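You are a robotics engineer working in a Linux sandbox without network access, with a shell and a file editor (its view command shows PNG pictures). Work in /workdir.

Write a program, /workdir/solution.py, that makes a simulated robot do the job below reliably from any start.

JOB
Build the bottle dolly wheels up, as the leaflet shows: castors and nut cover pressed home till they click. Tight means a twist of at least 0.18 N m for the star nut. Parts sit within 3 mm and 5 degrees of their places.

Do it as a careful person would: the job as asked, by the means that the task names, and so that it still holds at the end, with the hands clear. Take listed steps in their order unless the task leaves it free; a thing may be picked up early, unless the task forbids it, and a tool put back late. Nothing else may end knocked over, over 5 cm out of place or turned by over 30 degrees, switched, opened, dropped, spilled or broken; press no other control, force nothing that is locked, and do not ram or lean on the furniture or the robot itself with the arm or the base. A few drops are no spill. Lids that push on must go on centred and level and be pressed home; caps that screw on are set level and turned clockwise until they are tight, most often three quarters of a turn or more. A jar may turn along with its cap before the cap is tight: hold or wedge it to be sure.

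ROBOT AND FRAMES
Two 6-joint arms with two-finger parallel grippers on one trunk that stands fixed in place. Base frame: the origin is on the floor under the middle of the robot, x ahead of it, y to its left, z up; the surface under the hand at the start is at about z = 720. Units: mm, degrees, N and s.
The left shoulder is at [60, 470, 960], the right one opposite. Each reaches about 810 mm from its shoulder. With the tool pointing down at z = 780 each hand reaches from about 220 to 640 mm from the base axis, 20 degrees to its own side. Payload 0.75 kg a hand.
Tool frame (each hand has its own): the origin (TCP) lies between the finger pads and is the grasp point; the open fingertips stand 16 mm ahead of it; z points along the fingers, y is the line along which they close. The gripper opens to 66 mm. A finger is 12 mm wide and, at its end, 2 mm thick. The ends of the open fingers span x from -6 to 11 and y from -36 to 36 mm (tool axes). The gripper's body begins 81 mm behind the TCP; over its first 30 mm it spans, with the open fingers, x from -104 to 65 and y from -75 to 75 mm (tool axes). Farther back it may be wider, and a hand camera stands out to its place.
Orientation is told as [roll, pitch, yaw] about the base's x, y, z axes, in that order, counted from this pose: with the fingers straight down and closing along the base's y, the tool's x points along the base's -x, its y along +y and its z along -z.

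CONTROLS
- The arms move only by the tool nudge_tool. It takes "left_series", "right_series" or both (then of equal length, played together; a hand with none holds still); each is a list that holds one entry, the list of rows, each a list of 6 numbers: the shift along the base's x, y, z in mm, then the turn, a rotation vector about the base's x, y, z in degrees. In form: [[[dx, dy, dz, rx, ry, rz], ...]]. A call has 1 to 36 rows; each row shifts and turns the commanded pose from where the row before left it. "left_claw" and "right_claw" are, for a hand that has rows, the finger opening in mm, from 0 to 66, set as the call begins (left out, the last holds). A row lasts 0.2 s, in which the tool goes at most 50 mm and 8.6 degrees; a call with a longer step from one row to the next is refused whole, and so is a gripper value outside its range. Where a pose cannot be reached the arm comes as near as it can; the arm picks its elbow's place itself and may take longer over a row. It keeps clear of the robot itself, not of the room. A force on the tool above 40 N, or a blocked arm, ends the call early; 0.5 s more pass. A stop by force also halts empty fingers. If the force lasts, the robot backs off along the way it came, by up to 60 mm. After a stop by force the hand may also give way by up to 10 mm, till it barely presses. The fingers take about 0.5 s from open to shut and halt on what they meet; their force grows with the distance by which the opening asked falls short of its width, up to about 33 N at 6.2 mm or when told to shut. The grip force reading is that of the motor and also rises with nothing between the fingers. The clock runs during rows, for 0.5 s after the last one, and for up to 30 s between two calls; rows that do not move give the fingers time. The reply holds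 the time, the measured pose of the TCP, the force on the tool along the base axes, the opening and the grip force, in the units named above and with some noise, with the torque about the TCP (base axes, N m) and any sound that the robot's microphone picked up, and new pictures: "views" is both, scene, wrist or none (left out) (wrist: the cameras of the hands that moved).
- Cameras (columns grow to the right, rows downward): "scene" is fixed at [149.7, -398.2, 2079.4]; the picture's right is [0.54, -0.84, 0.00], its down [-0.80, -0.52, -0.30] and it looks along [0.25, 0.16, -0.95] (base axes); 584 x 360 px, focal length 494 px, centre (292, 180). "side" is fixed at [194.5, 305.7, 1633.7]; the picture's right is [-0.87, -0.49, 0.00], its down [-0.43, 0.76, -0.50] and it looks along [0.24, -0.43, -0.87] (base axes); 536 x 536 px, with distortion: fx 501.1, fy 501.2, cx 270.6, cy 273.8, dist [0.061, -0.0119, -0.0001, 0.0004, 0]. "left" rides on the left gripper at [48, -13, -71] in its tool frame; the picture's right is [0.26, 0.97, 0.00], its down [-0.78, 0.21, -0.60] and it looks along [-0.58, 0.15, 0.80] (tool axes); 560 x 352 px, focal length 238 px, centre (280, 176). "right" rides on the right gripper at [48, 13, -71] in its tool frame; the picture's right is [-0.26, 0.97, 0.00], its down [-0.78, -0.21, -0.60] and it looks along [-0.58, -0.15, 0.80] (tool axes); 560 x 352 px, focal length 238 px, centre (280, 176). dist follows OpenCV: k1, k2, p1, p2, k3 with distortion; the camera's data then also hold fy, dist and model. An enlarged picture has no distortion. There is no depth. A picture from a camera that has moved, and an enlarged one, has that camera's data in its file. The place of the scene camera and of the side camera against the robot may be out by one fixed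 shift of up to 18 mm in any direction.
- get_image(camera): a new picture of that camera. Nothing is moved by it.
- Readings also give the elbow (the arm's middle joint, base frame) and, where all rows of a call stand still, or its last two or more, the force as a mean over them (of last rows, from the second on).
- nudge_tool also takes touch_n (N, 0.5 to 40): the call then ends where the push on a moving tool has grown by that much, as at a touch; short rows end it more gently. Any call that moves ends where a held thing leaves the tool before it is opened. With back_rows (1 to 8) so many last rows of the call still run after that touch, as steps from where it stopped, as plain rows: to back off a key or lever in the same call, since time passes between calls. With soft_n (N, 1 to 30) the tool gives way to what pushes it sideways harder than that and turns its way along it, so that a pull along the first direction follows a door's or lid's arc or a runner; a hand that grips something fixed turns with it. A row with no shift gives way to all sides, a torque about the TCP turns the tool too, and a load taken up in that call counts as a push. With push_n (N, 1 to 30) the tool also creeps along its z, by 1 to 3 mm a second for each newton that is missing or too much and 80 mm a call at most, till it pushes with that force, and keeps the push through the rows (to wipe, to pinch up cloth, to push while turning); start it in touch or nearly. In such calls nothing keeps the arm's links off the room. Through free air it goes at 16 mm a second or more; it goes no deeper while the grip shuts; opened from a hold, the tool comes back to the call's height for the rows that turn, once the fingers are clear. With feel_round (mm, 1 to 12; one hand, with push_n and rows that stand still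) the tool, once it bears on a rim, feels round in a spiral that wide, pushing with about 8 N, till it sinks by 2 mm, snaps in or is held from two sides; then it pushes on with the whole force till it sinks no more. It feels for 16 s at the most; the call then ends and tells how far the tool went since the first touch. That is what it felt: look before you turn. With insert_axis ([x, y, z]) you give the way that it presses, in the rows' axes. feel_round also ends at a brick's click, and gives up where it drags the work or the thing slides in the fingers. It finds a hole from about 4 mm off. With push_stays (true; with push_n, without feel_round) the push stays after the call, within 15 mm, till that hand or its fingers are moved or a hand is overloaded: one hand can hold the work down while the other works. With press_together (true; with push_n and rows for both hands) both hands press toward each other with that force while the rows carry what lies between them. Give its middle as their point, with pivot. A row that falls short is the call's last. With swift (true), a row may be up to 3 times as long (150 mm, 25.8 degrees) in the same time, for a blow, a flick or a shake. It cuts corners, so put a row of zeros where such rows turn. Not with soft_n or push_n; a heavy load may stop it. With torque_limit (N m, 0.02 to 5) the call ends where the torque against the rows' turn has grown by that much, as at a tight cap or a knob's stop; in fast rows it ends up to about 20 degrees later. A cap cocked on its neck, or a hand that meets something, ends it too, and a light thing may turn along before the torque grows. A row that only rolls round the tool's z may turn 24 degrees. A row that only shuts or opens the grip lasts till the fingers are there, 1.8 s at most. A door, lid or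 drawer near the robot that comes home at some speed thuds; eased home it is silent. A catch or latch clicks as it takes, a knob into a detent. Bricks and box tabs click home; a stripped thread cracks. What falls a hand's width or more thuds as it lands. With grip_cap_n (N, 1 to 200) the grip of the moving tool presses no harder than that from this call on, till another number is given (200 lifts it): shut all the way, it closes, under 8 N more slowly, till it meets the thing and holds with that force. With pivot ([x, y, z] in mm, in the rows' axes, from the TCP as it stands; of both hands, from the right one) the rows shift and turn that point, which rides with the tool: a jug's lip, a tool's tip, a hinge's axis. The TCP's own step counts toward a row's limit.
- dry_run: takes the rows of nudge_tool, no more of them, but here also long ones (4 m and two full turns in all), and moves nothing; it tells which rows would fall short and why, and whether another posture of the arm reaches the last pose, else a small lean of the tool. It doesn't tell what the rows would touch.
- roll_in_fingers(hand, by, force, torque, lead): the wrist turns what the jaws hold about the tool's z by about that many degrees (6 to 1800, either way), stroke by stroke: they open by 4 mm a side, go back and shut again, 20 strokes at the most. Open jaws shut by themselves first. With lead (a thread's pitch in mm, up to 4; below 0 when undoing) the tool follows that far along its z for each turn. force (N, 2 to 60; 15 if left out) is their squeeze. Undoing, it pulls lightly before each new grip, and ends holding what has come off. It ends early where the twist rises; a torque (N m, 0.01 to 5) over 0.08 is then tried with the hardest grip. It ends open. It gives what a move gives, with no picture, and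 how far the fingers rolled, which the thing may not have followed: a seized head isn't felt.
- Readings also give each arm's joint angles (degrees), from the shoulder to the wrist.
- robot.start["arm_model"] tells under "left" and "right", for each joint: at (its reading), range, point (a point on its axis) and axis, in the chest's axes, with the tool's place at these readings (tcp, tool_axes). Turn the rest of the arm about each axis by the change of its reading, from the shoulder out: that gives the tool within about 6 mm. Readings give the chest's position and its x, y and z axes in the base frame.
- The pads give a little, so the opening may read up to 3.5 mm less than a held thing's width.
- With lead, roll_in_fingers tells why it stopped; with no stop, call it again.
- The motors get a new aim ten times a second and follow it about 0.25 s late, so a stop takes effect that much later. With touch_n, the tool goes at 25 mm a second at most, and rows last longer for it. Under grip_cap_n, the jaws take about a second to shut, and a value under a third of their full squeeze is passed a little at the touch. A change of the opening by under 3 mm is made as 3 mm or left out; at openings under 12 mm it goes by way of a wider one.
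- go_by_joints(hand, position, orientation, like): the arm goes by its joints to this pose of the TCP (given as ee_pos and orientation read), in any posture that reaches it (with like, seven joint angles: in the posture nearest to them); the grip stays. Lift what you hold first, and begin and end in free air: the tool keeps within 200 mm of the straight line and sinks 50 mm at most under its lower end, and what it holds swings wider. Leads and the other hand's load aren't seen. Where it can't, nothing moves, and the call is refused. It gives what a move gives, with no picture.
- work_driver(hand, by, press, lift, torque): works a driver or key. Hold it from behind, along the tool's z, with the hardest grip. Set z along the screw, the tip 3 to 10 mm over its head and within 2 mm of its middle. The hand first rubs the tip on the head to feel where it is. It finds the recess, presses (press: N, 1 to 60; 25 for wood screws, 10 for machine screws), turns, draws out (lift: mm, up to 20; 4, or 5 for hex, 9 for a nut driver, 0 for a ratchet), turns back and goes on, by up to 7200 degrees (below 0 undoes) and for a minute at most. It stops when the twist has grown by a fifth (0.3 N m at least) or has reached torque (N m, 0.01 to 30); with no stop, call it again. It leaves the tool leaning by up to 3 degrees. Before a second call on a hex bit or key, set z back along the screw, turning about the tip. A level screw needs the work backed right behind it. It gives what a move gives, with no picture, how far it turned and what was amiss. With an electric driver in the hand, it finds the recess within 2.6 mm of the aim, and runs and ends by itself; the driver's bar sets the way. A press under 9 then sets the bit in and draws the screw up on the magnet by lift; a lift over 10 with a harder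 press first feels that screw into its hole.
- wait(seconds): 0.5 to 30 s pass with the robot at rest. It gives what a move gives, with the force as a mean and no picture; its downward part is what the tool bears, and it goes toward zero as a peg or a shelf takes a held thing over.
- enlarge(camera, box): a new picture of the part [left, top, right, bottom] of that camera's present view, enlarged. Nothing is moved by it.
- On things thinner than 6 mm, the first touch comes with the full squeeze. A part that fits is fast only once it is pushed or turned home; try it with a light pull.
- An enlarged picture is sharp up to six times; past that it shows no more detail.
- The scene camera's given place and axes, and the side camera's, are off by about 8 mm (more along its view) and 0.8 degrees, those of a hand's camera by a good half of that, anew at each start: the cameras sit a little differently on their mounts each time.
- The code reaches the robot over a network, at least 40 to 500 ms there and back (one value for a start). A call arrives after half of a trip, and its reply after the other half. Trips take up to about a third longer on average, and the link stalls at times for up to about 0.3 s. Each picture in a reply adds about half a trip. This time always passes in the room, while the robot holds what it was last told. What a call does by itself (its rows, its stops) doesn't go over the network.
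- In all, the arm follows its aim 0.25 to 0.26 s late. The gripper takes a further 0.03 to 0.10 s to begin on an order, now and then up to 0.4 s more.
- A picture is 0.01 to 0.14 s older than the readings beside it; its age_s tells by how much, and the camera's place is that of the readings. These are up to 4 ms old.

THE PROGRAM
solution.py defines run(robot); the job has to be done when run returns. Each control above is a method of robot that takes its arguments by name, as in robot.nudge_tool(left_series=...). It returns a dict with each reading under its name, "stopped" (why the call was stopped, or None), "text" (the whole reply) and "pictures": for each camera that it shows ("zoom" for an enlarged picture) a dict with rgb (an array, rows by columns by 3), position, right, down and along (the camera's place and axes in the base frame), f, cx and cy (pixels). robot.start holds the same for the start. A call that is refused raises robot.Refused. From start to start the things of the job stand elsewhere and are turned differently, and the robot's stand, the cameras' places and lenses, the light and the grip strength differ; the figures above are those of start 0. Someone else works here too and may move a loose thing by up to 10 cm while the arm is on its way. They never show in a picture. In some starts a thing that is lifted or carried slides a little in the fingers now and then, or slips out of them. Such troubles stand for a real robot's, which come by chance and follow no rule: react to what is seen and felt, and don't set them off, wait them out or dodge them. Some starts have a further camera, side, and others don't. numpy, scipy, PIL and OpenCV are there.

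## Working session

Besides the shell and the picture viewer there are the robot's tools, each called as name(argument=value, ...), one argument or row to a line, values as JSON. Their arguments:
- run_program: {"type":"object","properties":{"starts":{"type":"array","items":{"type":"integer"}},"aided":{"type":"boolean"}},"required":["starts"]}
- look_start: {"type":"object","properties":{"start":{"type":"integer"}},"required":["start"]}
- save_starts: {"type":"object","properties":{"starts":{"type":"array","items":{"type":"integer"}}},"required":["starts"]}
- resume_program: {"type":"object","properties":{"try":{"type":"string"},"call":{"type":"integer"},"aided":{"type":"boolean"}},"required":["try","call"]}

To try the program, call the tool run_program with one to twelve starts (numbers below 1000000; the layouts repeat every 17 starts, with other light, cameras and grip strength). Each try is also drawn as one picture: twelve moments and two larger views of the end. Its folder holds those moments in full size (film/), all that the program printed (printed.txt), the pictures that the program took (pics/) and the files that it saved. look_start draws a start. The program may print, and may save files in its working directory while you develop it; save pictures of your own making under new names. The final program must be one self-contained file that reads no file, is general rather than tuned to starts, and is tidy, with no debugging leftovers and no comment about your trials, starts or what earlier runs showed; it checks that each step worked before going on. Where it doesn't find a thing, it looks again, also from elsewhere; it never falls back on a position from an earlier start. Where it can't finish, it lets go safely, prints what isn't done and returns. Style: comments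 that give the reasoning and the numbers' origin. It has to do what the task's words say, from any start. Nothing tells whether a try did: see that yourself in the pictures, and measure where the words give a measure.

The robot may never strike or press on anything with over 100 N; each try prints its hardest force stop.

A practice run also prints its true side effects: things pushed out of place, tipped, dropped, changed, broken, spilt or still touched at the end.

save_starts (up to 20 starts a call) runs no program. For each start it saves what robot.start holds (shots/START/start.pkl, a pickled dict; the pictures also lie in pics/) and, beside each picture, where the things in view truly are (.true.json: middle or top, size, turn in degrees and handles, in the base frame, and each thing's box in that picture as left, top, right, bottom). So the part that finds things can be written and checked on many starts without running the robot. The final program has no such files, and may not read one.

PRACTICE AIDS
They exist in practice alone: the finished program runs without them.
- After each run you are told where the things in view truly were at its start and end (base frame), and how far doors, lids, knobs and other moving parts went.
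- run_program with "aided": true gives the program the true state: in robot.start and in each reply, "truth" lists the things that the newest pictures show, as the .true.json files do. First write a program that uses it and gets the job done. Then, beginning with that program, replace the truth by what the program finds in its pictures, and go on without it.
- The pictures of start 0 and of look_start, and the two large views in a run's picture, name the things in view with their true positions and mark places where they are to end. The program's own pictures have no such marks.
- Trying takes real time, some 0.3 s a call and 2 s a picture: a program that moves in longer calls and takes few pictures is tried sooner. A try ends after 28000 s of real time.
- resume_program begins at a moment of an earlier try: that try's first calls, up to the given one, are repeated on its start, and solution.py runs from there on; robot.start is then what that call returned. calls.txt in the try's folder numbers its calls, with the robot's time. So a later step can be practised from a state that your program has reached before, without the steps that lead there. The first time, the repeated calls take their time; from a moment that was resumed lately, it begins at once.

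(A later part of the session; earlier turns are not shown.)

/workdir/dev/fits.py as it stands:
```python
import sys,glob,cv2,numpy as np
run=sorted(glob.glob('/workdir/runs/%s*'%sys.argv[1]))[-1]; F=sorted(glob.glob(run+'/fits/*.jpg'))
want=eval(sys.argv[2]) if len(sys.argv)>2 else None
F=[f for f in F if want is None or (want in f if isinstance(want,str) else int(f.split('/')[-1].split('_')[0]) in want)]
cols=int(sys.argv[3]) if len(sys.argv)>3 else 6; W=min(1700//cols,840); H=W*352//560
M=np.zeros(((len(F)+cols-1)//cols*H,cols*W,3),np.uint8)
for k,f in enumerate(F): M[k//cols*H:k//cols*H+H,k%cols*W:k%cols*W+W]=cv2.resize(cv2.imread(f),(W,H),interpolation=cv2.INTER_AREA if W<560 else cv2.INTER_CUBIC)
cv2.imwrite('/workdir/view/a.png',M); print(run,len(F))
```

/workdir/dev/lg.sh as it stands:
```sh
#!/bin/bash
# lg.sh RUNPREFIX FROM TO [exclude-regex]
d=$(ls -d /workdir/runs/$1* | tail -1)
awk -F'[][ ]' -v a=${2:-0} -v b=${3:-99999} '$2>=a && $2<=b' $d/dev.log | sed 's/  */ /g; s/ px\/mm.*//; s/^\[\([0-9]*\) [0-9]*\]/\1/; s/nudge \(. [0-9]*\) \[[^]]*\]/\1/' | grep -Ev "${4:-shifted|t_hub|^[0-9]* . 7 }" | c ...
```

View /workdir/runs/055_start148/film.png

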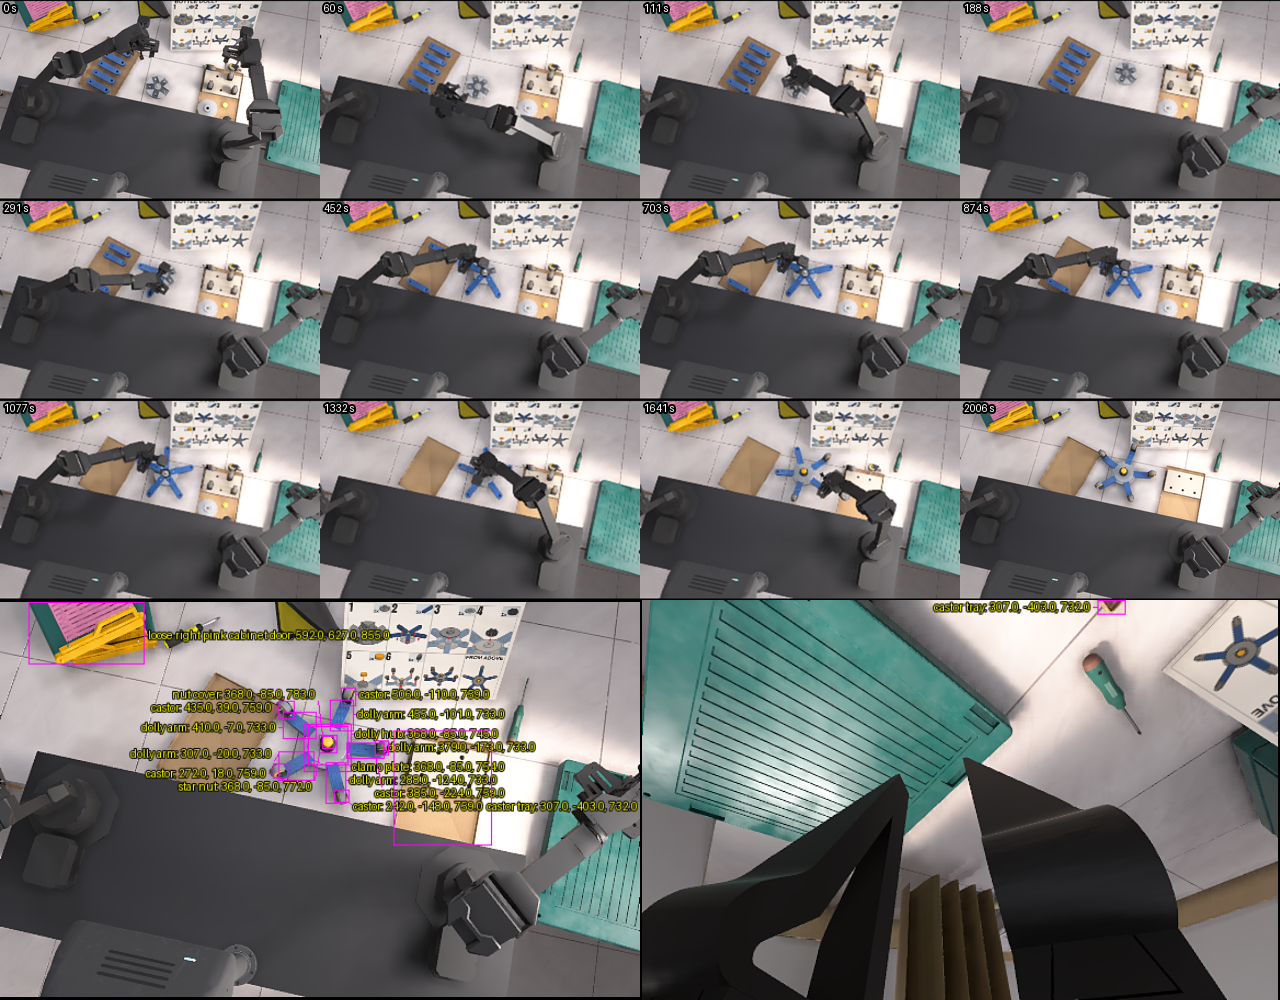

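```bash
cd /workdir; W=150 dev/lg.sh 055_start148 190 240 | grep -v 'TEXT stops\|lined up' | head -120
```

```text
190 fit#90 tray e0.62 w0.52 c0.91 s0.33 [340.2 213. 723.8] yaw 164.9 tilt 0.0
190 fit#91 arm e0.46 w0.41 c0.81 s0.62 [441.1 183.4 733.4] yaw -104.9 tilt 3.4
191 l 14 {'left_claw': 44.0} -> [391.9, 187.3, 795.1] F [3.9, -3.0, -1.9] M [0.05, 0.01, -0.08] w 43.9 
192 fit#92 arm e0.81 w0.75 c1.00 s0.77 [390.7 195.3 736.3] yaw -105.3 tilt 2.4
193 l 8 -> [390.1, 189.3, 764.8] F [-0.3, 0.6, 2.7] M [0.04, 0.04, 0.02] w 43.9 
194 l 4 -> [390.8, 189.2, 741.9] F [-0.4, 0.1, 1.3] M [0.02, 0.06, -0.01] w 43.9 
195 l 1 {'left_claw': 0.0} -> [390.9, 189.3, 741.8] F [0.0, -0.7, 3.6] M [-0.07, 0.09, -0.02] w 29.0 
196 l 8 -> [390.5, 189.6, 778.6] F [-0.3, 0.1, -3.7] M [-0.02, -0.07, 0.03] w 29.0 
197 fit#93 arm e0.76 w0.70 c0.99 s0.68 [388.7 195.3 773.6] yaw -105.3 tilt 2.7
197 > take_aim left arm
198 l 24 -> [284.9, -66.7, 791.8] F [-4.1, 9.9, -0.2] M [-0.06, 0.01, 0.08] w 29.0 
199 fit#94 arm e0.70 w0.69 c0.75 s0.68 [284.7 -49.7 789.1] yaw 80.3 tilt 2.0
200 fit#95 t_dolly e0.70 w0.61 c0.90 s0.44 [ 324.7 -103.7 744.9] yaw 79.7 tilt 0.1
200 mis [-102.1 -57.41 54.83 1.49 -1.28 0.18]
201 l 4 -> [388.8, -2.6, 784.5] F [0.2, -0.8, 1.5] M [0.03, -0.05, 0.02] w 29.0 
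202 l 8 -> [385.6, -6.2, 763.7] F [0.0, -1.1, 1.5] M [0.05, 0.01, 0.06] w 29.0 
203 fit#97 arm e0.75 w0.68 c0.75 s0.61 [386.1 8.7 761. ] yaw 80.0 tilt 0.3
204 fit#98 t_dolly24 e0.53 w0.43 c0.65 s0.16 [ 326.6 -105.2 747.2] yaw 79.3 tilt 0.0
204 mis [-1.1 0.87 28.14 -0.2 0.02 -0.03]
206 fit#99 arm e0.70 w0.54 c0.77 s0.61 [386. 8.7 781. ] yaw 80.0 tilt 0.2
206 SETBACK lost track of the dolly
206 > find_again dolly
206 > search dolly
207 l 25 -> [261.7, 638.9, 1059.3] F [2.8, 2.2, 2.0] M [-0.01, -0.05, -0.02] w 29.0 
209 fit#100 dolly e0.68 w0.63 c0.96 s1.00 [ 323.2 -107.3 745.6] yaw 80.0 tilt 0.0
209 > take_aim left arm
210 l 29 -> [282.2, -71.5, 787.7] F [-3.7, 6.0, -0.2] M [0.05, 0.03, 0.06] w 29.0 
211 fit#101 arm e0.56 w0.44 c0.77 s0.67 [281.7 -54.9 783.9] yaw 80.3 tilt 1.9
211 fit#102 arm e0.70 w0.68 c0.78 s0.61 [281.8 -54.6 782.7] yaw 80.2 tilt 0.2
212 fit#103 t_dolly25 e0.69 w0.59 c0.90 s0.48 [ 324.6 -103.6 745.2] yaw 79.7 tilt 0.1
212 mis [-105.07 -62.62 49.71 -0.15 0.14 0.16]
213 l 4 -> [388.8, -3.4, 788.2] F [1.3, -1.3, 1.2] M [0.06, 0.01, 0.05] w 29.0 
214 l 8 -> [385.3, -6.6, 766.9] F [-0.7, -0.5, 2.3] M [0.06, 0.03, 0.0] w 29.0 
215 l 8 -> [385.7, -6.3, 766.8] F [0.4, -1.0, 0.7] M [0.06, 0.0, 0.0] w 29.0 
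216 fit#105 arm e0.76 w0.70 c0.77 s0.61 [386.4 8.9 761.2] yaw 80.0 tilt 0.5
217 fit#106 t_dolly24 e0.54 w0.46 c0.65 s0.17 [ 326.7 -105.5 747.1] yaw 79.3 tilt 0.0
217 mis [-0.67 0.92 28.14 -0.34 -0.24 -0.02]
218 l 8 -> [385.9, -6.2, 786.0] F [2.6, -3.1, -2.9] M [-0.06, -0.04, -0.06] w 29.0 
219 fit#107 arm e0.69 w0.47 c0.78 s0.61 [386.1 9. 780.9] yaw 80.0 tilt 0.4
219 SETBACK lost track of the dolly
219 > find_again dolly
219 > search dolly
220 l 25 -> [262.5, 638.7, 1059.7] F [2.6, 1.8, 1.2] M [0.04, -0.06, -0.03] w 29.0 
222 fit#108 dolly e0.68 w0.64 c0.96 s1.00 [ 323.2 -107.3 745.6] yaw 80.1 tilt 0.0
222 > take_aim left arm
223 l 29 -> [283.4, -69.5, 790.9] F [-4.7, 8.6, 0.6] M [0.06, 0.07, 0.04] w 29.0 
224 fit#109 arm e0.55 w0.35 c0.76 s0.65 [282.9 -52.7 786.6] yaw 80.5 tilt 0.8
224 fit#110 arm e0.64 w0.48 c0.78 s0.63 [282.8 -53.4 785.3] yaw 80.4 tilt 1.2
225 fit#111 t_dolly25 e0.70 w0.60 c0.93 s0.48 [ 324.6 -103.6 745.1] yaw 79.7 tilt 0.1
225 mis [-103.8 -61.26 51.29 1.04 -0.45 0.3 ]
226 l 4 -> [390.4, -1.4, 786.3] F [0.8, -1.2, 0.8] M [0.05, 0.01, 0.02] w 29.0 
227 l 8 -> [385.4, -3.8, 764.5] F [-1.7, 3.5, 1.0] M [0.04, 0.04, 0.03] w 29.0 
228 l 8 -> [387.2, -6.1, 769.8] F [0.9, -1.1, 1.1] M [0.03, 0.03, 0.04] w 29.0 
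229 l 8 -> [386.1, -4.5, 766.4] F [-1.1, 1.5, 0.9] M [0.05, 0.04, 0.02] w 29.0 
230 fit#113 arm e0.78 w0.76 c0.78 s0.61 [386.8 10.2 759.5] yaw 80.0 tilt 0.6
231 fit#114 t_dolly24 e0.59 w0.47 c0.65 s0.18 [ 326.4 -107.5 746.4] yaw 79.8 tilt 0.0
231 mis [-0.31 2.3 26.65 -0.58 0.02 -0.08]
232 l 8 -> [385.2, -2.9, 785.1] F [-0.6, 0.1, -3.1] M [-0.06, -0.01, -0.06] w 29.0 
233 fit#115 arm e0.68 w0.45 c0.78 s0.61 [385.9 12.3 778.6] yaw 80.1 tilt 0.6
233 SETBACK lost track of the dolly
233 > find_again dolly
233 > search dolly
234 l 25 -> [263.2, 638.4, 1059.9] F [2.6, 1.9, 1.6] M [-0.03, -0.07, -0.03] w 29.0 
236 fit#116 dolly e0.68 w0.63 c0.96 s1.00 [ 323.2 -107.3 745.6] yaw 80.1 tilt 0.0
236 > take_aim left arm
237 l 29 -> [283.5, -70.4, 793.1] F [-2.6, 6.8, 0.6] M [0.03, 0.04, 0.05] w 29.0 
238 fit#117 arm e0.53 w0.48 c0.77 s0.60 [283. -53.6 788.2] yaw 80.8 tilt 1.8
238 fit#118 arm e0.70 w0.68 c0.79 s0.61 [283. -53.2 786.7] yaw 80.6 tilt 0.3
239 fit#119 t_dolly e0.70 w0.62 c0.94 s0.49 [ 324.5 -103.4 745.2] yaw 79.7 tilt 0.0
239 mis [-103.4 -61.45 53.26 0.26 -0.11 0.48]
240 l 4 -> [391.2, -2.1, 788.7] F [0.6, -0.2, 0.6] M [0.07, -0.01, 0.04] w 29.0 
```

```bash
cd /workdir; cat src/j_dolly.py
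```

```text
# ---------------------------------------------------------------------------------------------
# The dolly as far as it is built: where it stands, and bringing parts to their seats on it.
# ---------------------------------------------------------------------------------------------

class Seat:
    """A place for a part: its pose on the member that bears it, and the point of the part that has
    to find the way in. That point is still clear at the height mouth above its place; it is known
    to be in when it is lower than entered and less than slack aside. A part that is held far from
    that point tips when it is held up, and so seems lower by give mm for each newton."""

    def __init__(self, kind, bearer, at, mouth, entered, slack=4.0, point=(0, 0, 0), give=0.0):
        self.kind, self.bearer, self.at, self.point = kind, bearer, at, np.array(point)
        self.mouth, self.entered, self.slack, self.give = mouth, entered, slack, give
        self.part = None


class Builder(Handler):
    def __init__(self, robot):
        super().__init__(robot)
        self.hub = Thing(HUB, pose())
        self.members = [self.hub]  # with poses in the dolly's frame

    @property
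    def dolly(self):
        return next(thing for thing in self.things if thing.kind.name in ('hub', 'dolly'))

    def mounted(self, kind):
        return [member for member in self.members if member.kind is kind]

    def target(self, seat, like=None):
        """A seat's pose; for a part that may be turned anyhow, with the turn of like."""
        where = self.dolly.pose @ seat.bearer.pose @ seat.at
        return where if like is None or seat.kind.repeats == 1 else nearest_turn(where, like, 0)

    def rebuild(self):
        dolly = self.dolly
        dolly.kind = assembly([(member.kind, member.pose) for member in self.members])
        dolly.shape = dolly.kind.shape

    def misfit(self, thing, seat):
        """The shift and turn by which a part is off a seat."""
        return offset(thing.pose, self.target(seat, thing.pose), seat.point)

    def engaged(self, thing, seat, push=0.0):
        """Whether a part is on its way into a seat. The deeper it is, the less it matters if it seems
        to be aside, as it could not have got so low there."""
        off = self.misfit(thing, seat)
        depth = seat.entered - seat.give * push - off[2]
        return (depth > 0 and off[2] > -4 and np.linalg.norm(off[:2]) < seat.slack + min(depth / 2, seat.slack)
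                and np.linalg.norm(off[3:5]) < 15)

    def seated(self, thing, seat):
        """The task allows 3 mm and 5 degrees."""
        off = offset(thing.pose, self.target(seat, thing.pose), thing.shape.centre)
        return np.linalg.norm(off[:2]) < 3 and abs(off[2]) < 3 and np.linalg.norm(off[3:]) < 4.5

    def track(self, hand, seat):
        """Refits the dolly in a picture of a seat's surroundings, and then by itself the member
        that bears the seat, as each has some play. Returns the dolly's sighting. The end of one
        arm is enough to follow a dolly that has stayed put, but not one that has turned."""
        dolly, reach = self.dolly, 50 + seat.kind.shape.radius
        picture = hand.picture(place(self.target(seat), seat.point) + box((-reach, reach), (-reach, reach), (0,)))
        picture = picture.behind(self.in_the_way(picture, dolly.centre, dolly.shape.radius, dolly))
        level = dolly.at_rest
        whole = unmoved = fit(picture, dolly.shape, dolly.pose, (3, 3, 1, 0.1, 0.1, 0.4), level, 2.5)
        # Pressing may have shifted it by some mm, and screwing turned it. Such a fit has to be
        # clearly better, since the arms' grooves look much like their sides.
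        steps = [(*shift, 0, 0, 0, 0) for radius in (4, 9) for shift in circle(radius, step=180 / radius + 15)[1:]]
        steps += [(0, 0, 0, 0, 0, turn) for turn in (-4, 4, -9, 9, -15, 15)]
        for step in steps:
            if whole.weakest > 0.6 or whole.seen < GLIMPSE / 2:
                break
            spread = (6, 6, 1, 0.1, 0.1, 1.5 + abs(step[5]))
            sighting = fit(picture, dolly.shape, moved(dolly.pose, np.array(step), np.zeros(3)), spread, level, 3.5)
            whole = max(whole, sighting, key=lambda s: (s.score + 0.03 * (s is unmoved)) * (s.seen > whole.seen / 2))
        if whole.seen > GOOD_VIEW:  # so many edges do not fit by chance, and glare may have bleached the arms
            whole.colour = max(whole.colour, 0.65)
        if convincing(whole, GLIMPSE):
            dolly.pose = whole.pose
            self.refit(picture, seat.bearer)
        return whole

    def sight(self, hand, seat):
        """Brings the dolly's pose up to date, however far it has moved within the picture."""
        return (convincing(self.track(hand, seat), GLIMPSE)
                or self.locate(hand, self.dolly) and convincing(self.track(hand, seat), GLIMPSE))

    def refit(self, picture, member):
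        frame = self.dolly.pose
        view = picture.behind([(m.shape, frame @ m.pose) for m in self.members if m is not member])
        sighting = fit(view, member.shape, frame @ member.pose, (1.5, 1.5, 0.02, 0.02, 0.02, 1), capture=2.5)
        if convincing(sighting):
            member.pose = inv(frame) @ sighting.pose

    def survey(self, hand):
        """Looks at the whole dolly, and refits each of its members."""
        self.view(hand, self.dolly.centre, 230)
        if not self.locate(hand, self.dolly):
            raise Lost(self.dolly)
        picture = hand.picture(self.dolly.surround(5))
        for member in self.members:
            self.refit(picture, member)
        self.rebuild()

    def leeway(self, spots):
        """How far the finished dolly would be from the nearest other thing, at each of these spots."""
        return np.min([cKDTree(place(t.pose, t.shape.skin)[:, :2]).query(spots[..., :2])[0]
                       for t in self.things if t not in (self.dolly, self.left.load, self.right.load)], 0) - DOLLY_RADIUS

    def best_spot(self):
        """Where to build: the right hand must reach the middle upright, to press and turn there;
        the dolly must be free to turn; and the nearer to the left hand the better. Other people's
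        things may lie beyond the place where the hub was found."""
        spots = box(np.arange(250, 620, 5), np.arange(-220, 150, 5), (TABLE,))
        # The table's edge is not seen, but it is no farther off than the trays' near corners.
        edge = min(place(t.pose, t.shape.hull)[:, 0].min() for t in self.all(TRAY) + self.all(RACK))
        right, left = (np.linalg.norm((spots - SHOULDERS[side])[:, :2], axis=1) for side in ('right', 'left'))
        front = max(edge - 10, 235) + ARM_RADIUS + SOCKET_X
        shortfalls = [22 - self.leeway(spots), right - 555, front - spots[:, 0], spots[:, 0] - max(self.first_x, front) - 15]
        return spots[np.argmin(left + sum(np.maximum(s, 0) ** 2 for s in shortfalls) / 4)]

    def slide(self, hand, goal, rise=-2):
        """With the fingers on the dolly, slides and turns it on the table. As a rule they bear down
        a little, so as not to lift an arm off its peg."""
        dolly = self.dolly
        start, grip = dolly.pose, inv(dolly.pose) @ hand.tool
        change = offset(goal, start, np.zeros(3)) * [1, 1, 0, 0, 0, 1]
        count = int(max(np.linalg.norm(change[:3]) / 10, abs(change[5]) / 5)) + 1
        hand.follow([hand.joints(shifted(moved(start, change * k / count, np.zeros(3)), rise * UP) @ grip)
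                     for k in range(1, count + 1)], pace=12, rest=1)
        dolly.pose = moved(start, offset(hand.tool @ inv(grip), start, np.zeros(3)) * [1, 1, 0, 0, 0, 1], np.zeros(3))

    def vantages(self, hand, seat, tool):
        """Postures near a tool pose from which the camera sees a seat past the load."""
        bearer = self.dolly.pose @ seat.bearer.pose
        marks = place(bearer, thinned(seat.bearer.shape.points, 150))
        weights = 1 / (30 + np.linalg.norm(marks - place(self.target(seat), seat.point), axis=1))
        options = []
        for radius, angle, height in itertools.product((35, 60, 85, 115), range(0, 360, 30), (0, 30, 60)):
            there = shifted(tool, rz(angle) @ [radius, 0, height])
            if np.isfinite(hand.strain(there)):
                view = View(hand.lens, there @ hand.mount, hand.fingers(there) + [(hand.load.shape, there @ hand.hold)])
                seen = np.average(view.shows(marks), weights=weights)
                options.append(((radius + height) / 600 - seen + 0.2 * hand.strain(there), hand.joints(there)))
        return (q for _, q in sorted(options, key=lambda option: option[0]) if self.room(hand, q) > 8)

    def take_aim(self, hand, seat, target):
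        """Looks at the seat from beside it, and at the load."""
        over = shifted(target, (seat.mouth + 30) * UP) @ inv(hand.hold)
        for q in itertools.islice(self.vantages(hand, seat, over), 0, 9, 4):
            self.go(hand, q, 2)
            held = self.measure_hold(hand)
            if self.sight(hand, seat) and held:
                return
        raise Lost(self.dolly) if held else Setback(f'the {seat.kind.name} is not to be seen in the fingers')

    def hover(self, hand, seat, target, aside):
        """Brings the load 4 mm over its seat's mouth, and aside of it by so much outward from the
        shoulder and to the left. Looks from there correct the aim. Returns the step down to the mouth."""
        outward = unit((target[:3, 3] - SHOULDERS[hand.side]) * [1, 1, 0])
        bias = aside[0] * outward + aside[1] * np.cross(UP, outward)
        for _ in range(3):
            mouth = shifted(self.target(seat, target), seat.mouth * UP + bias) @ inv(hand.hold)
            if np.linalg.norm(mouth[:3, 3] - hand.tool[:3, 3]) > 30:
                self.go(hand, hand.joints(shifted(mouth, 25 * UP)))
            step = hand.line_up(mouth, -UP, 4, place(hand.hold, seat.point))
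            self.measure_hold(hand)
            sighting = self.track(hand, seat)
            if sighting.seen > GOOD_VIEW and not convincing(sighting, GLIMPSE):
                self.lift(hand, 25)
                raise Lost(self.dolly)
            off = self.misfit(hand.load, seat)[:3] - bias
            if np.linalg.norm(off[:2] - outward[:2] * (off @ outward) / 2) < 0.8:
                break
        return unit(step) * max(off[2] - seat.mouth, 0)

    def enter(self, hand, seat, target, aside):
        """Lowers the load a little way into its seat, and returns whether it went in. The load may
        tip in the fingers instead, so a look has to tell how far it has got."""
        for step in (self.hover(hand, seat, target, aside) - (seat.mouth - seat.entered + 3) * UP, -3 * UP):
            hand.check(hand.shift(step, pace=2.5))
            if hand.clicked:
                return True
            if self.misfit(hand.load, seat)[2] > seat.entered + 1.8:
                break
            self.measure_hold(hand)
            self.track(hand, seat)
            if self.engaged(hand.load, seat, max(hand.force[2] - 2.5, 0)):  # friction reads as 2.5 N
                return True
        self.lift(hand, 12)
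        return False

    def insert(self, hand, seat, target, short=0.5):
        """Gets the load into the mouth of its seat, trying round the seat's place if need be. A hand
        that is held up slides away from its shoulder as its aim sinks on; so it starts a little short."""
        if self.engaged(hand.load, seat):
            return
        for attempt, aside in enumerate(((0, 0), (0, 0), (4, 0), (-4, 0), (0, 3), (0, -3), (7, 0), (-7, 0))):
            if attempt % 4 == 0:
                self.take_aim(hand, seat, target)
            if self.enter(hand, seat, target, np.multiply(aside, seat.slack / 10) - (short, 0)):
                return
        raise Setback(f'the {seat.kind.name} would not go onto its seat')

    def lower(self, hand, seat):
        """Lowers the load onto its seat. If it binds, it is rocked down."""
        hand.check(hand.shift(-UP * (self.misfit(hand.load, seat)[2] + 2), pace=4))
        if self.misfit(hand.load, seat)[2] > 3:
            target = self.target(seat, hand.load.pose)
            turns = 2 * np.vstack([np.eye(3), -np.eye(3), np.zeros(3)])
            hand.check(hand.press([moved(target, np.r_[0, 0, 0, turn], seat.point) @ inv(hand.hold) for turn in turns], 6, 3))

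    def bear_on(self, hand, seat, grip):
        """With the tool at this pose in its frame, presses a part down ever harder till it clicks,
        or till the fingers have slid past it. About three quarters of the push arrive. A push is
        never quite upright, and the dolly slides along with it by up to 7 mm."""
        start = hand.tool @ inv(grip)
        for push in range(16, 53, 6):
            part = hand.tool @ inv(grip)
            target = self.target(seat, part)
            height = offset(part, target, seat.point)[2]
            slid = height < -3 or np.linalg.norm((part - start)[:2, 3]) > 10
            if hand.clicked or slid or not hand.press([shifted(target, height * UP) @ grip], push):
                break
        self.dolly.pose = shifted(self.dolly.pose, (hand.tool @ inv(grip) - start)[:3, 3] * [1, 1, 0])

    def count_in(self, thing, seat, where):
        seat.part = Thing(thing.kind, inv(self.dolly.pose) @ where)
        self.things.remove(thing)
        self.members.append(seat.part)
        self.rebuild()

    def confirm(self, hand, thing, seat):
        """Checks by a look that a part that was let go sits on its seat, and counts it in."""
        thing.pose = self.target(seat, thing.pose)
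        for fresh_view in (False, True):
            if fresh_view:
                self.view(hand, thing.centre, 110, hand.q)
            if self.locate(hand, thing) and self.sight(hand, seat) and self.seated(thing, seat):
                where = self.target(seat, thing.pose)
                play = offset(thing.pose, where, seat.point) * [0.5, 0.5, 0, 0, 0, 1]
                return self.count_in(thing, seat, moved(where, play, seat.point))
        raise Lost(thing)
```

```bash
cd /workdir; python3 dev/fits.py 055_start148 '[95,98,106,114]' 2; sed -n 1,400p src/d_vision.py
```

```text
/workdir/runs/055_start148 4


# ---------------------------------------------------------------------------------------------
# Vision: parts are found by matching their models' edges and colours to a picture.
# ---------------------------------------------------------------------------------------------

SUNLIGHT = np.array([1.9, 1.75, 1.6])  # red, green and blue in a patch of sun, against the shade


def ramp(value, low, high):
    return np.clip((value - low) / (high - low), 0, 1)


def camera_pose(data):
    u, _, v = np.linalg.svd(np.array([data['right'], data['down'], data['along']]).T)
    return pose(data['position'], u @ v)


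def sample(image, pixels):
    pixels = pixels.astype(np.float32)
    return cv2.remap(image, pixels[..., 0], pixels[..., 1], cv2.INTER_LINEAR,
                     borderMode=cv2.BORDER_REPLICATE)


class View:
    """A camera's lens and pose, and the (shape, pose) pairs that may be in the way of what is
    looked for."""

    def __init__(self, data, camera, blockers=()):
        self.pose, self.blockers = camera, list(blockers)
        self.f, self.centre = data['f'], np.array([data['cx'], data['cy']]) - 0.5
        self.size = np.array(data['rgb'].shape[1::-1])

    def project(self, points):
        v = (points - self.pose[:3, 3]) @ self.pose[:3, :3]
        return v[..., :2] / np.maximum(v[..., 2:], 1e-3) * self.f + self.centre

    def shows(self, points):
        """Which of the points are in the frame and not hidden."""
        pixels = self.project(points)
        free = ((pixels > 3) & (pixels < self.size - 4)).all(1)
        for shape, where in self.blockers:
            back = inv(where)
            free[free] = ~shape.hides(place(back, self.pose[:3, 3]), place(back, points[free]), 0.8)
        return free

    def scale(self, point):
        """Pixels per mm at a point."""
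        return self.f / max((point - self.pose[:3, 3]) @ self.pose[:3, 2], 1)


class Picture(View):
    """A view with its undistorted image. The data's white is the colour in which this camera
    sees the grey hub, once that is known."""

    def __init__(self, data, camera, blockers=()):
        super().__init__(data, camera, blockers)
        self.rgb, self.white = data['rgb'], data.get('white')
        self.smooth = cv2.GaussianBlur(self.rgb.astype(np.float32) + 8, (0, 0), 0.8)
        # On a log scale an edge is as strong in shade as in sunlight.
        self.log = cv2.GaussianBlur(np.log(self.rgb.astype(np.float32) + 25), (0, 0), 0.8)

    def colours(self):
        return self.paints(self.smooth)

    def paints(self, rgb, lighting=1.0):
        """For each paint, how well these colours suit it. Against the hub's grey, the warmth is about
        -0.35 for blue, 0.07 for the wood, 0.24 for the trays and 0.55 for yellow."""
        white, cast = (135, 0.15) if self.white is None else (self.white, 0)
        r, g, b = np.moveaxis(rgb / np.float32(white * lighting), -1, 0)
        warmth, gold, light = (r - b) / (r + b), (g - b) / (g + b), (r + g + b) / 3
        neutral = ramp(np.abs(warmth - 0.01) - cast, 0.15, 0.07)
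        glare = 0.12 * ramp(rgb[..., 0], 225, 255)
        return {'yellow': ramp(gold + glare, 0.18, 0.28) * ramp(r, 0.45, 0.7),
                'blue': ramp(warmth, -0.06, -0.16),
                'brown': ramp(warmth, 0.12, 0.18) * ramp(gold, 0.27, 0.21),
                'wood': ramp(warmth, 0.0, 0.04) * ramp(warmth, 0.18, 0.12) * ramp(light, 0.3, 0.5),
                'dark': ramp(light, 0.9, 0.62) * ramp(np.abs(warmth), 0.22, 0.13),
                'tyre': neutral * ramp(light, 0.3, 0.5) * ramp(light, 1.5, 1.2),
                'grey': neutral * ramp(light, 0.4, 0.65)}

    def skin_pixels(self, shape, where):
        """The skin samples that show, and where."""
        index = shape.visible_skin(place(inv(where), self.pose[:3, 3]))
        index = index[self.shows(place(where, shape.skin[index]))]
        return index, self.project(place(where, shape.skin[index]))

    def tint(self, shape, where):
        return np.median(sample(self.smooth, self.skin_pixels(shape, where)[1][None])[0], 0)

    def behind(self, blockers):
        """The same picture, knowing of more things in the way."""
        picture = copy.copy(self)
        picture.blockers = self.blockers + list(blockers)
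        return picture


def offset(a, b, centre):
    """Shift and turn, about the body's point centre, that take pose b to pose a."""
    return np.r_[place(a, centre) - place(b, centre), rotvec(a[:3, :3] @ b[:3, :3].T)]


def moved(t, step, centre):
    return shifted(turned(t, step[3:], place(t, centre)), step[:3])


class Sighting:
    """A fitted pose. edges and colour are the shares of the visible edges and surface that the
    picture bears out, and weakest is that share among the edges of the worst direction. seen is the
    share of the edges that were in view, and information is the inverse covariance of the pose
    that the picture alone gives."""

    def __init__(self, where, edges=0.0, weakest=0.0, colour=0.0, seen=0.0, information=None):
        self.pose, self.edges, self.weakest, self.colour, self.seen = where, edges, weakest, colour, seen
        self.information = information

    @property
    def score(self):
        return (2 * self.edges + self.colour) / 3


def edge_evidence(picture, shape, where, width):
    """Searches a band along each visible model edge for steps in brightness. Returns the places of
    the steps (pixels), their strengths (0 to 1), how a change of pose moves each edge, each
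    sample's length and direction in the picture, and the share of the edges in view."""
    index = shape.visible_edges(place(inv(where), picture.pose[:3, 3]))
    free = picture.shows(place(where, shape.points[index]))
    seen = shape.lengths[index][free].sum() / max(shape.lengths[index].sum(), 1e-9)
    index = index[free]
    if len(index) < 12:
        return None
    points = place(where, shape.points[index])
    pixels = picture.project(points)
    along = (picture.project(points + 0.1 * shape.tangents[index] @ where[:3, :3].T) - pixels) * 10
    lengths, along = np.linalg.norm(along, axis=1) * shape.lengths[index], unit(along)
    across = along[:, ::-1] * [1, -1]
    reach = int(2.5 * width + 4)
    steps = np.arange(-reach, reach + 1)
    line = pixels[:, None] + steps[:, None] * across[:, None]
    profile = sum(sample(picture.log, line + k * along[:, None]) for k in (-1.5, 0, 1.5)) / 3
    slope = np.linalg.norm(profile[:, 2:] - profile[:, :-2], axis=2) / 2
    a, b, c = slope[:, :-2], slope[:, 1:-1], slope[:, 2:]
    peak = (b > a) & (b >= c)
    places = steps[2:-2] + peak * 0.5 * (a - c) / np.minimum(a - 2 * b + c, -1e-9)
    # 0.03 a pixel is over the grain; but the wider the band, the more grains would outvote an edge.
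    strengths = peak * b ** 2 / (b ** 2 + 0.03 ** 2 * width ** 1.3)
    v = place(inv(picture.pose), points)
    pull = np.c_[across, -np.sum(across * v[:, :2], 1) / v[:, 2]] * picture.f / v[:, 2:]
    pull = pull @ picture.pose[:3, :3].T
    jacobian = np.c_[pull, np.radians(np.cross(points - place(where, shape.centre), pull))]
    return places, strengths, jacobian, lengths, heading(along), seen


def colour_match(picture, shape, where):
    """How well a shape's paints suit the picture. It may lie in the sun and the hub in shade, or the
    other way round; but a match that needs such an excuse counts for less."""
    index, pixels = picture.skin_pixels(shape, where)
    if len(index) == 0:
        return 0.0
    # A face that is seen at a slant mirrors the light, so it counts for less.
    facing = np.sum(shape.skin_normals[index] * unit(place(inv(where), picture.pose[:3, 3]) - shape.skin[index]), 1)
    rgb, matches = sample(picture.smooth, pixels[None])[0], []
    for lighting, trust in ((1.0, 1.0), (SUNLIGHT, 0.7), (1 / SUNLIGHT, 0.7)):
        shares, weights = [0.0], [1e-3]
        for paint, suits in picture.paints(rgb, lighting).items():
            own = shape.skin_colours[index] == paint
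            if own.any():
                shares.append(np.average(suits[own], weights=facing[own] ** 2))
                weights.append(own.sum() ** 0.5)  # small patches tell as much as they can
        matches.append(trust * np.average(shares, weights=weights))
    return max(matches)


def fit(picture, shape, where, spread, prior=None, capture=4.0):
    """Fits a pose to the picture's edges, from at most about capture mm off. The edges pull
    first from afar and then from ever nearer. spread is the doubt about the prior pose: six
    standard deviations along and about the base's axes, or a covariance."""
    prior = where if prior is None else prior
    spread = np.asarray(spread, float)
    stiffness = np.diag(spread ** -2) if spread.ndim == 1 else np.linalg.inv(spread)
    skin = place(where, shape.skin)
    middle = skin[np.linalg.norm(picture.project(skin) - picture.size / 2, axis=1).argmin()]
    widest = np.clip(capture * picture.scale(middle) / 1.5, 1.5, 14)
    for width in np.geomspace(widest, 1.0, 2 + int(np.log(widest) / np.log(1.7))):
        evidence = edge_evidence(picture, shape, where, width)
        if evidence is None:
            return Sighting(where)
        places, strengths, jacobian, lengths, directions, seen = evidence
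        pull_back, step = stiffness @ offset(prior, where, shape.centre), np.zeros(6)
        for _ in range(6):
            votes = strengths * np.exp(-0.5 * ((places - (jacobian @ step)[:, None]) / width) ** 2)
            total = votes.sum(1)
            # Errors along an edge go together: count one measurement for every 20 pixels.
            weights = total / (total + 0.3) * lengths / 20 / (0.7 * width) ** 2
            information = jacobian.T @ (jacobian * weights[:, None])
            targets = np.sum(votes * places, 1) / (total + 1e-9)
            step = np.linalg.solve(information + stiffness, jacobian.T @ (weights * targets) + pull_back)
        where = moved(where, step, shape.centre)
    support = (strengths * np.exp(-0.5 * ((places - (jacobian @ step)[:, None]) / 1.2) ** 2)).max(1)
    support /= shape.crispness
    bins = lengths * (np.cos(np.radians(directions - np.arange(0, 180, 30)[:, None])) ** 4 + 0.02)
    return Sighting(where, np.average(support, weights=lengths), np.min(bins @ support / bins.sum(1)),
                    colour_match(picture, shape, where), seen, information)


def castor_from_behind(picture, guesses, spread):
    """A good guess for a castor that is seen from behind. Only a few close and parallel edges then
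    tell its turn about the axle, and a plain fit catches the wrong ones. So the wheel is fitted by
    itself, and the fork's back edge is sought round it. Glare may make the fork as light as the
    ground; but it looks even from side to side, and the steel collar beyond it does not."""
    where = max((fit(picture.behind([(FORK, guess)]), WHEEL, guess, spread) for guess in guesses),
                key=lambda sighting: sighting.score).pose
    turns = pose(AXLE, ry(np.arange(-30, 30, 0.2))) @ pose(-AXLE)
    for settled in (False, True):
        where = fit(picture, CASTOR.shape, where, spread, capture=0).pose if settled else where
        lines = np.array([place(where @ turn, box((-12,), range(-10, 11), (25.4,))) for turn in turns])
        uneven = np.log(2 + np.abs(np.diff(sample(picture.smooth, picture.project(lines)), axis=1)).mean((1, 2)))
        where = where @ turns[10 + np.convolve(uneven, [1] * 10 + [0] + [-1] * 10, 'valid').argmax()]
    return where


def plan_features(picture, centre, height, half, grain):
    """The picture as seen on a level plane at this height, in cells of grain mm: eight layers
    for edges by their direction, then one for each paint."""
    ticks = np.arange(-half, half + 1) * grain
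    grid = np.stack([*np.meshgrid(ticks + centre[0], ticks + centre[1], indexing='ij'),
                     np.full((len(ticks),) * 2, height)], -1)
    pixels = picture.project(grid)
    blur = max(0.3, 0.4 * grain * picture.scale(np.r_[centre[:2], height]))
    plan = sample(cv2.GaussianBlur(picture.log, (0, 0), blur), pixels)
    gx, gy = cv2.Sobel(plan, -1, 0, 1) / 8, cv2.Sobel(plan, -1, 1, 0) / 8
    energy = np.sum(gx * gx + gy * gy, 2) + 0.04 ** 2
    c, s = np.sum(gx * gx - gy * gy, 2) / energy, np.sum(2 * gx * gy, 2) / energy
    edges = [np.maximum(c * np.cos(a) + s * np.sin(a), 0) ** 2 for a in np.arange(8) * np.pi / 4]
    edges = np.array([cv2.GaussianBlur(cv2.dilate(e.astype(np.float32), None), (0, 0), 0.8) for e in edges])
    paints = [sample(cv2.GaussianBlur(p, (0, 0), blur), pixels) for p in picture.colours.values()]
    # Print and clutter have edges in all directions, so only the excess in one direction counts.
    layers = np.concatenate([1.5 * (edges - 0.7 * edges.mean(0)), paints]).astype(np.float32)
    coarse = grid[::4, ::4]
    free = picture.shows(coarse.reshape(-1, 3)).reshape(coarse.shape[:2])
    hidden = ~np.kron(free, np.ones((4, 4), bool))[:len(ticks), :len(ticks)]
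    layers[:8, hidden], layers[8:, hidden] = 0.15, 0.3
    return layers


def template(picture, shape, where, height, grain):
    """The layers, cells (from the shape's centre) and weights at which plan_features should be
    high when the shape has this pose."""
    eye, middle = picture.pose[:3, 3], place(where, shape.centre)
    edges, skin, paints, weights = shape.sketch(place(inv(where), eye))

    def on_plane(points):
        points = place(where, points)
        return (eye + (points - eye) * (height - eye[2]) / (points[:, 2:] - eye[2]) - middle)[:, :2]

    spots = on_plane(shape.points[edges])
    ways = heading(on_plane(shape.points[edges] + 0.1 * shape.tangents[edges]) - spots) + 90
    layers = np.r_[np.round(ways / 22.5) % 8, 8 + paints].astype(int)
    cells = np.round(np.vstack([spots, on_plane(shape.skin[skin])]) / grain).astype(int)
    return layers, cells, np.r_[np.full(len(edges), 0.6 / len(edges)), 0.4 * weights].astype(np.float32)


def sweep(picture, shape, stances, centre, reach, count):
    """Tries each stance (a pose, of which the turn and height count) at every place within
    reach of centre, and returns the count best as (score, pose)."""
    grain = np.clip(shape.radius / 22, 1.0, 2.5)
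    height = np.mean([place(s, shape.centre)[2] for s in stances])
    # One template serves for a tile so small that the view's direction changes by 10 degrees.
    distance = np.linalg.norm(picture.pose[:3, 3] - [*centre[:2], height])
    tiles = int(np.ceil(reach / (0.18 * distance)))
    span = int(np.ceil(reach / tiles / grain / 2)) * 2
    rim = int(2.2 * shape.radius / grain)
    half = span + rim
    i, j = (a.ravel() for a in np.meshgrid(*[np.arange(-span, span + 1, 2 if reach > 15 else 1)] * 2))
    found = []
    for tile in itertools.product((np.arange(tiles) * 2 + 1 - tiles) * reach / tiles, repeat=2):
        middle = np.r_[np.asarray(centre[:2]) + tile, height]
        corners = middle + box((-span * grain, 0, span * grain), (-span * grain, 0, span * grain), (0,))
        if not picture.shows(corners).any():
            continue
        layers, side = plan_features(picture, middle, height, half, grain).ravel(), 2 * half + 1
        best, which, poses = np.full(len(i), -1.0), np.zeros(len(i), int), []
        for k, stance in enumerate(stances):
            poses.append(shifted(stance, [*(middle - place(stance, shape.centre))[:2], 0]))
            kinds, cells, weights = template(picture, shape, poses[-1], height, grain)
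            cells = np.clip(cells, -rim, rim) + half
            scores = layers[(i * side + j)[:, None] + ((kinds * side + cells[:, 0]) * side + cells[:, 1])] @ weights
            top = scores.argmax()
            found.append((scores[top], shifted(poses[k], [i[top] * grain, j[top] * grain, 0])))
            which[scores > best], best = k, np.maximum(best, scores)
        for _ in range(count):
            top = best.argmax()
            found.append((best[top], shifted(poses[which[top]], [i[top] * grain, j[top] * grain, 0])))
            best[np.hypot(i - i[top], j - j[top]) * grain < 14] = -1
    return sorted(found, key=lambda f: -f[0])
```

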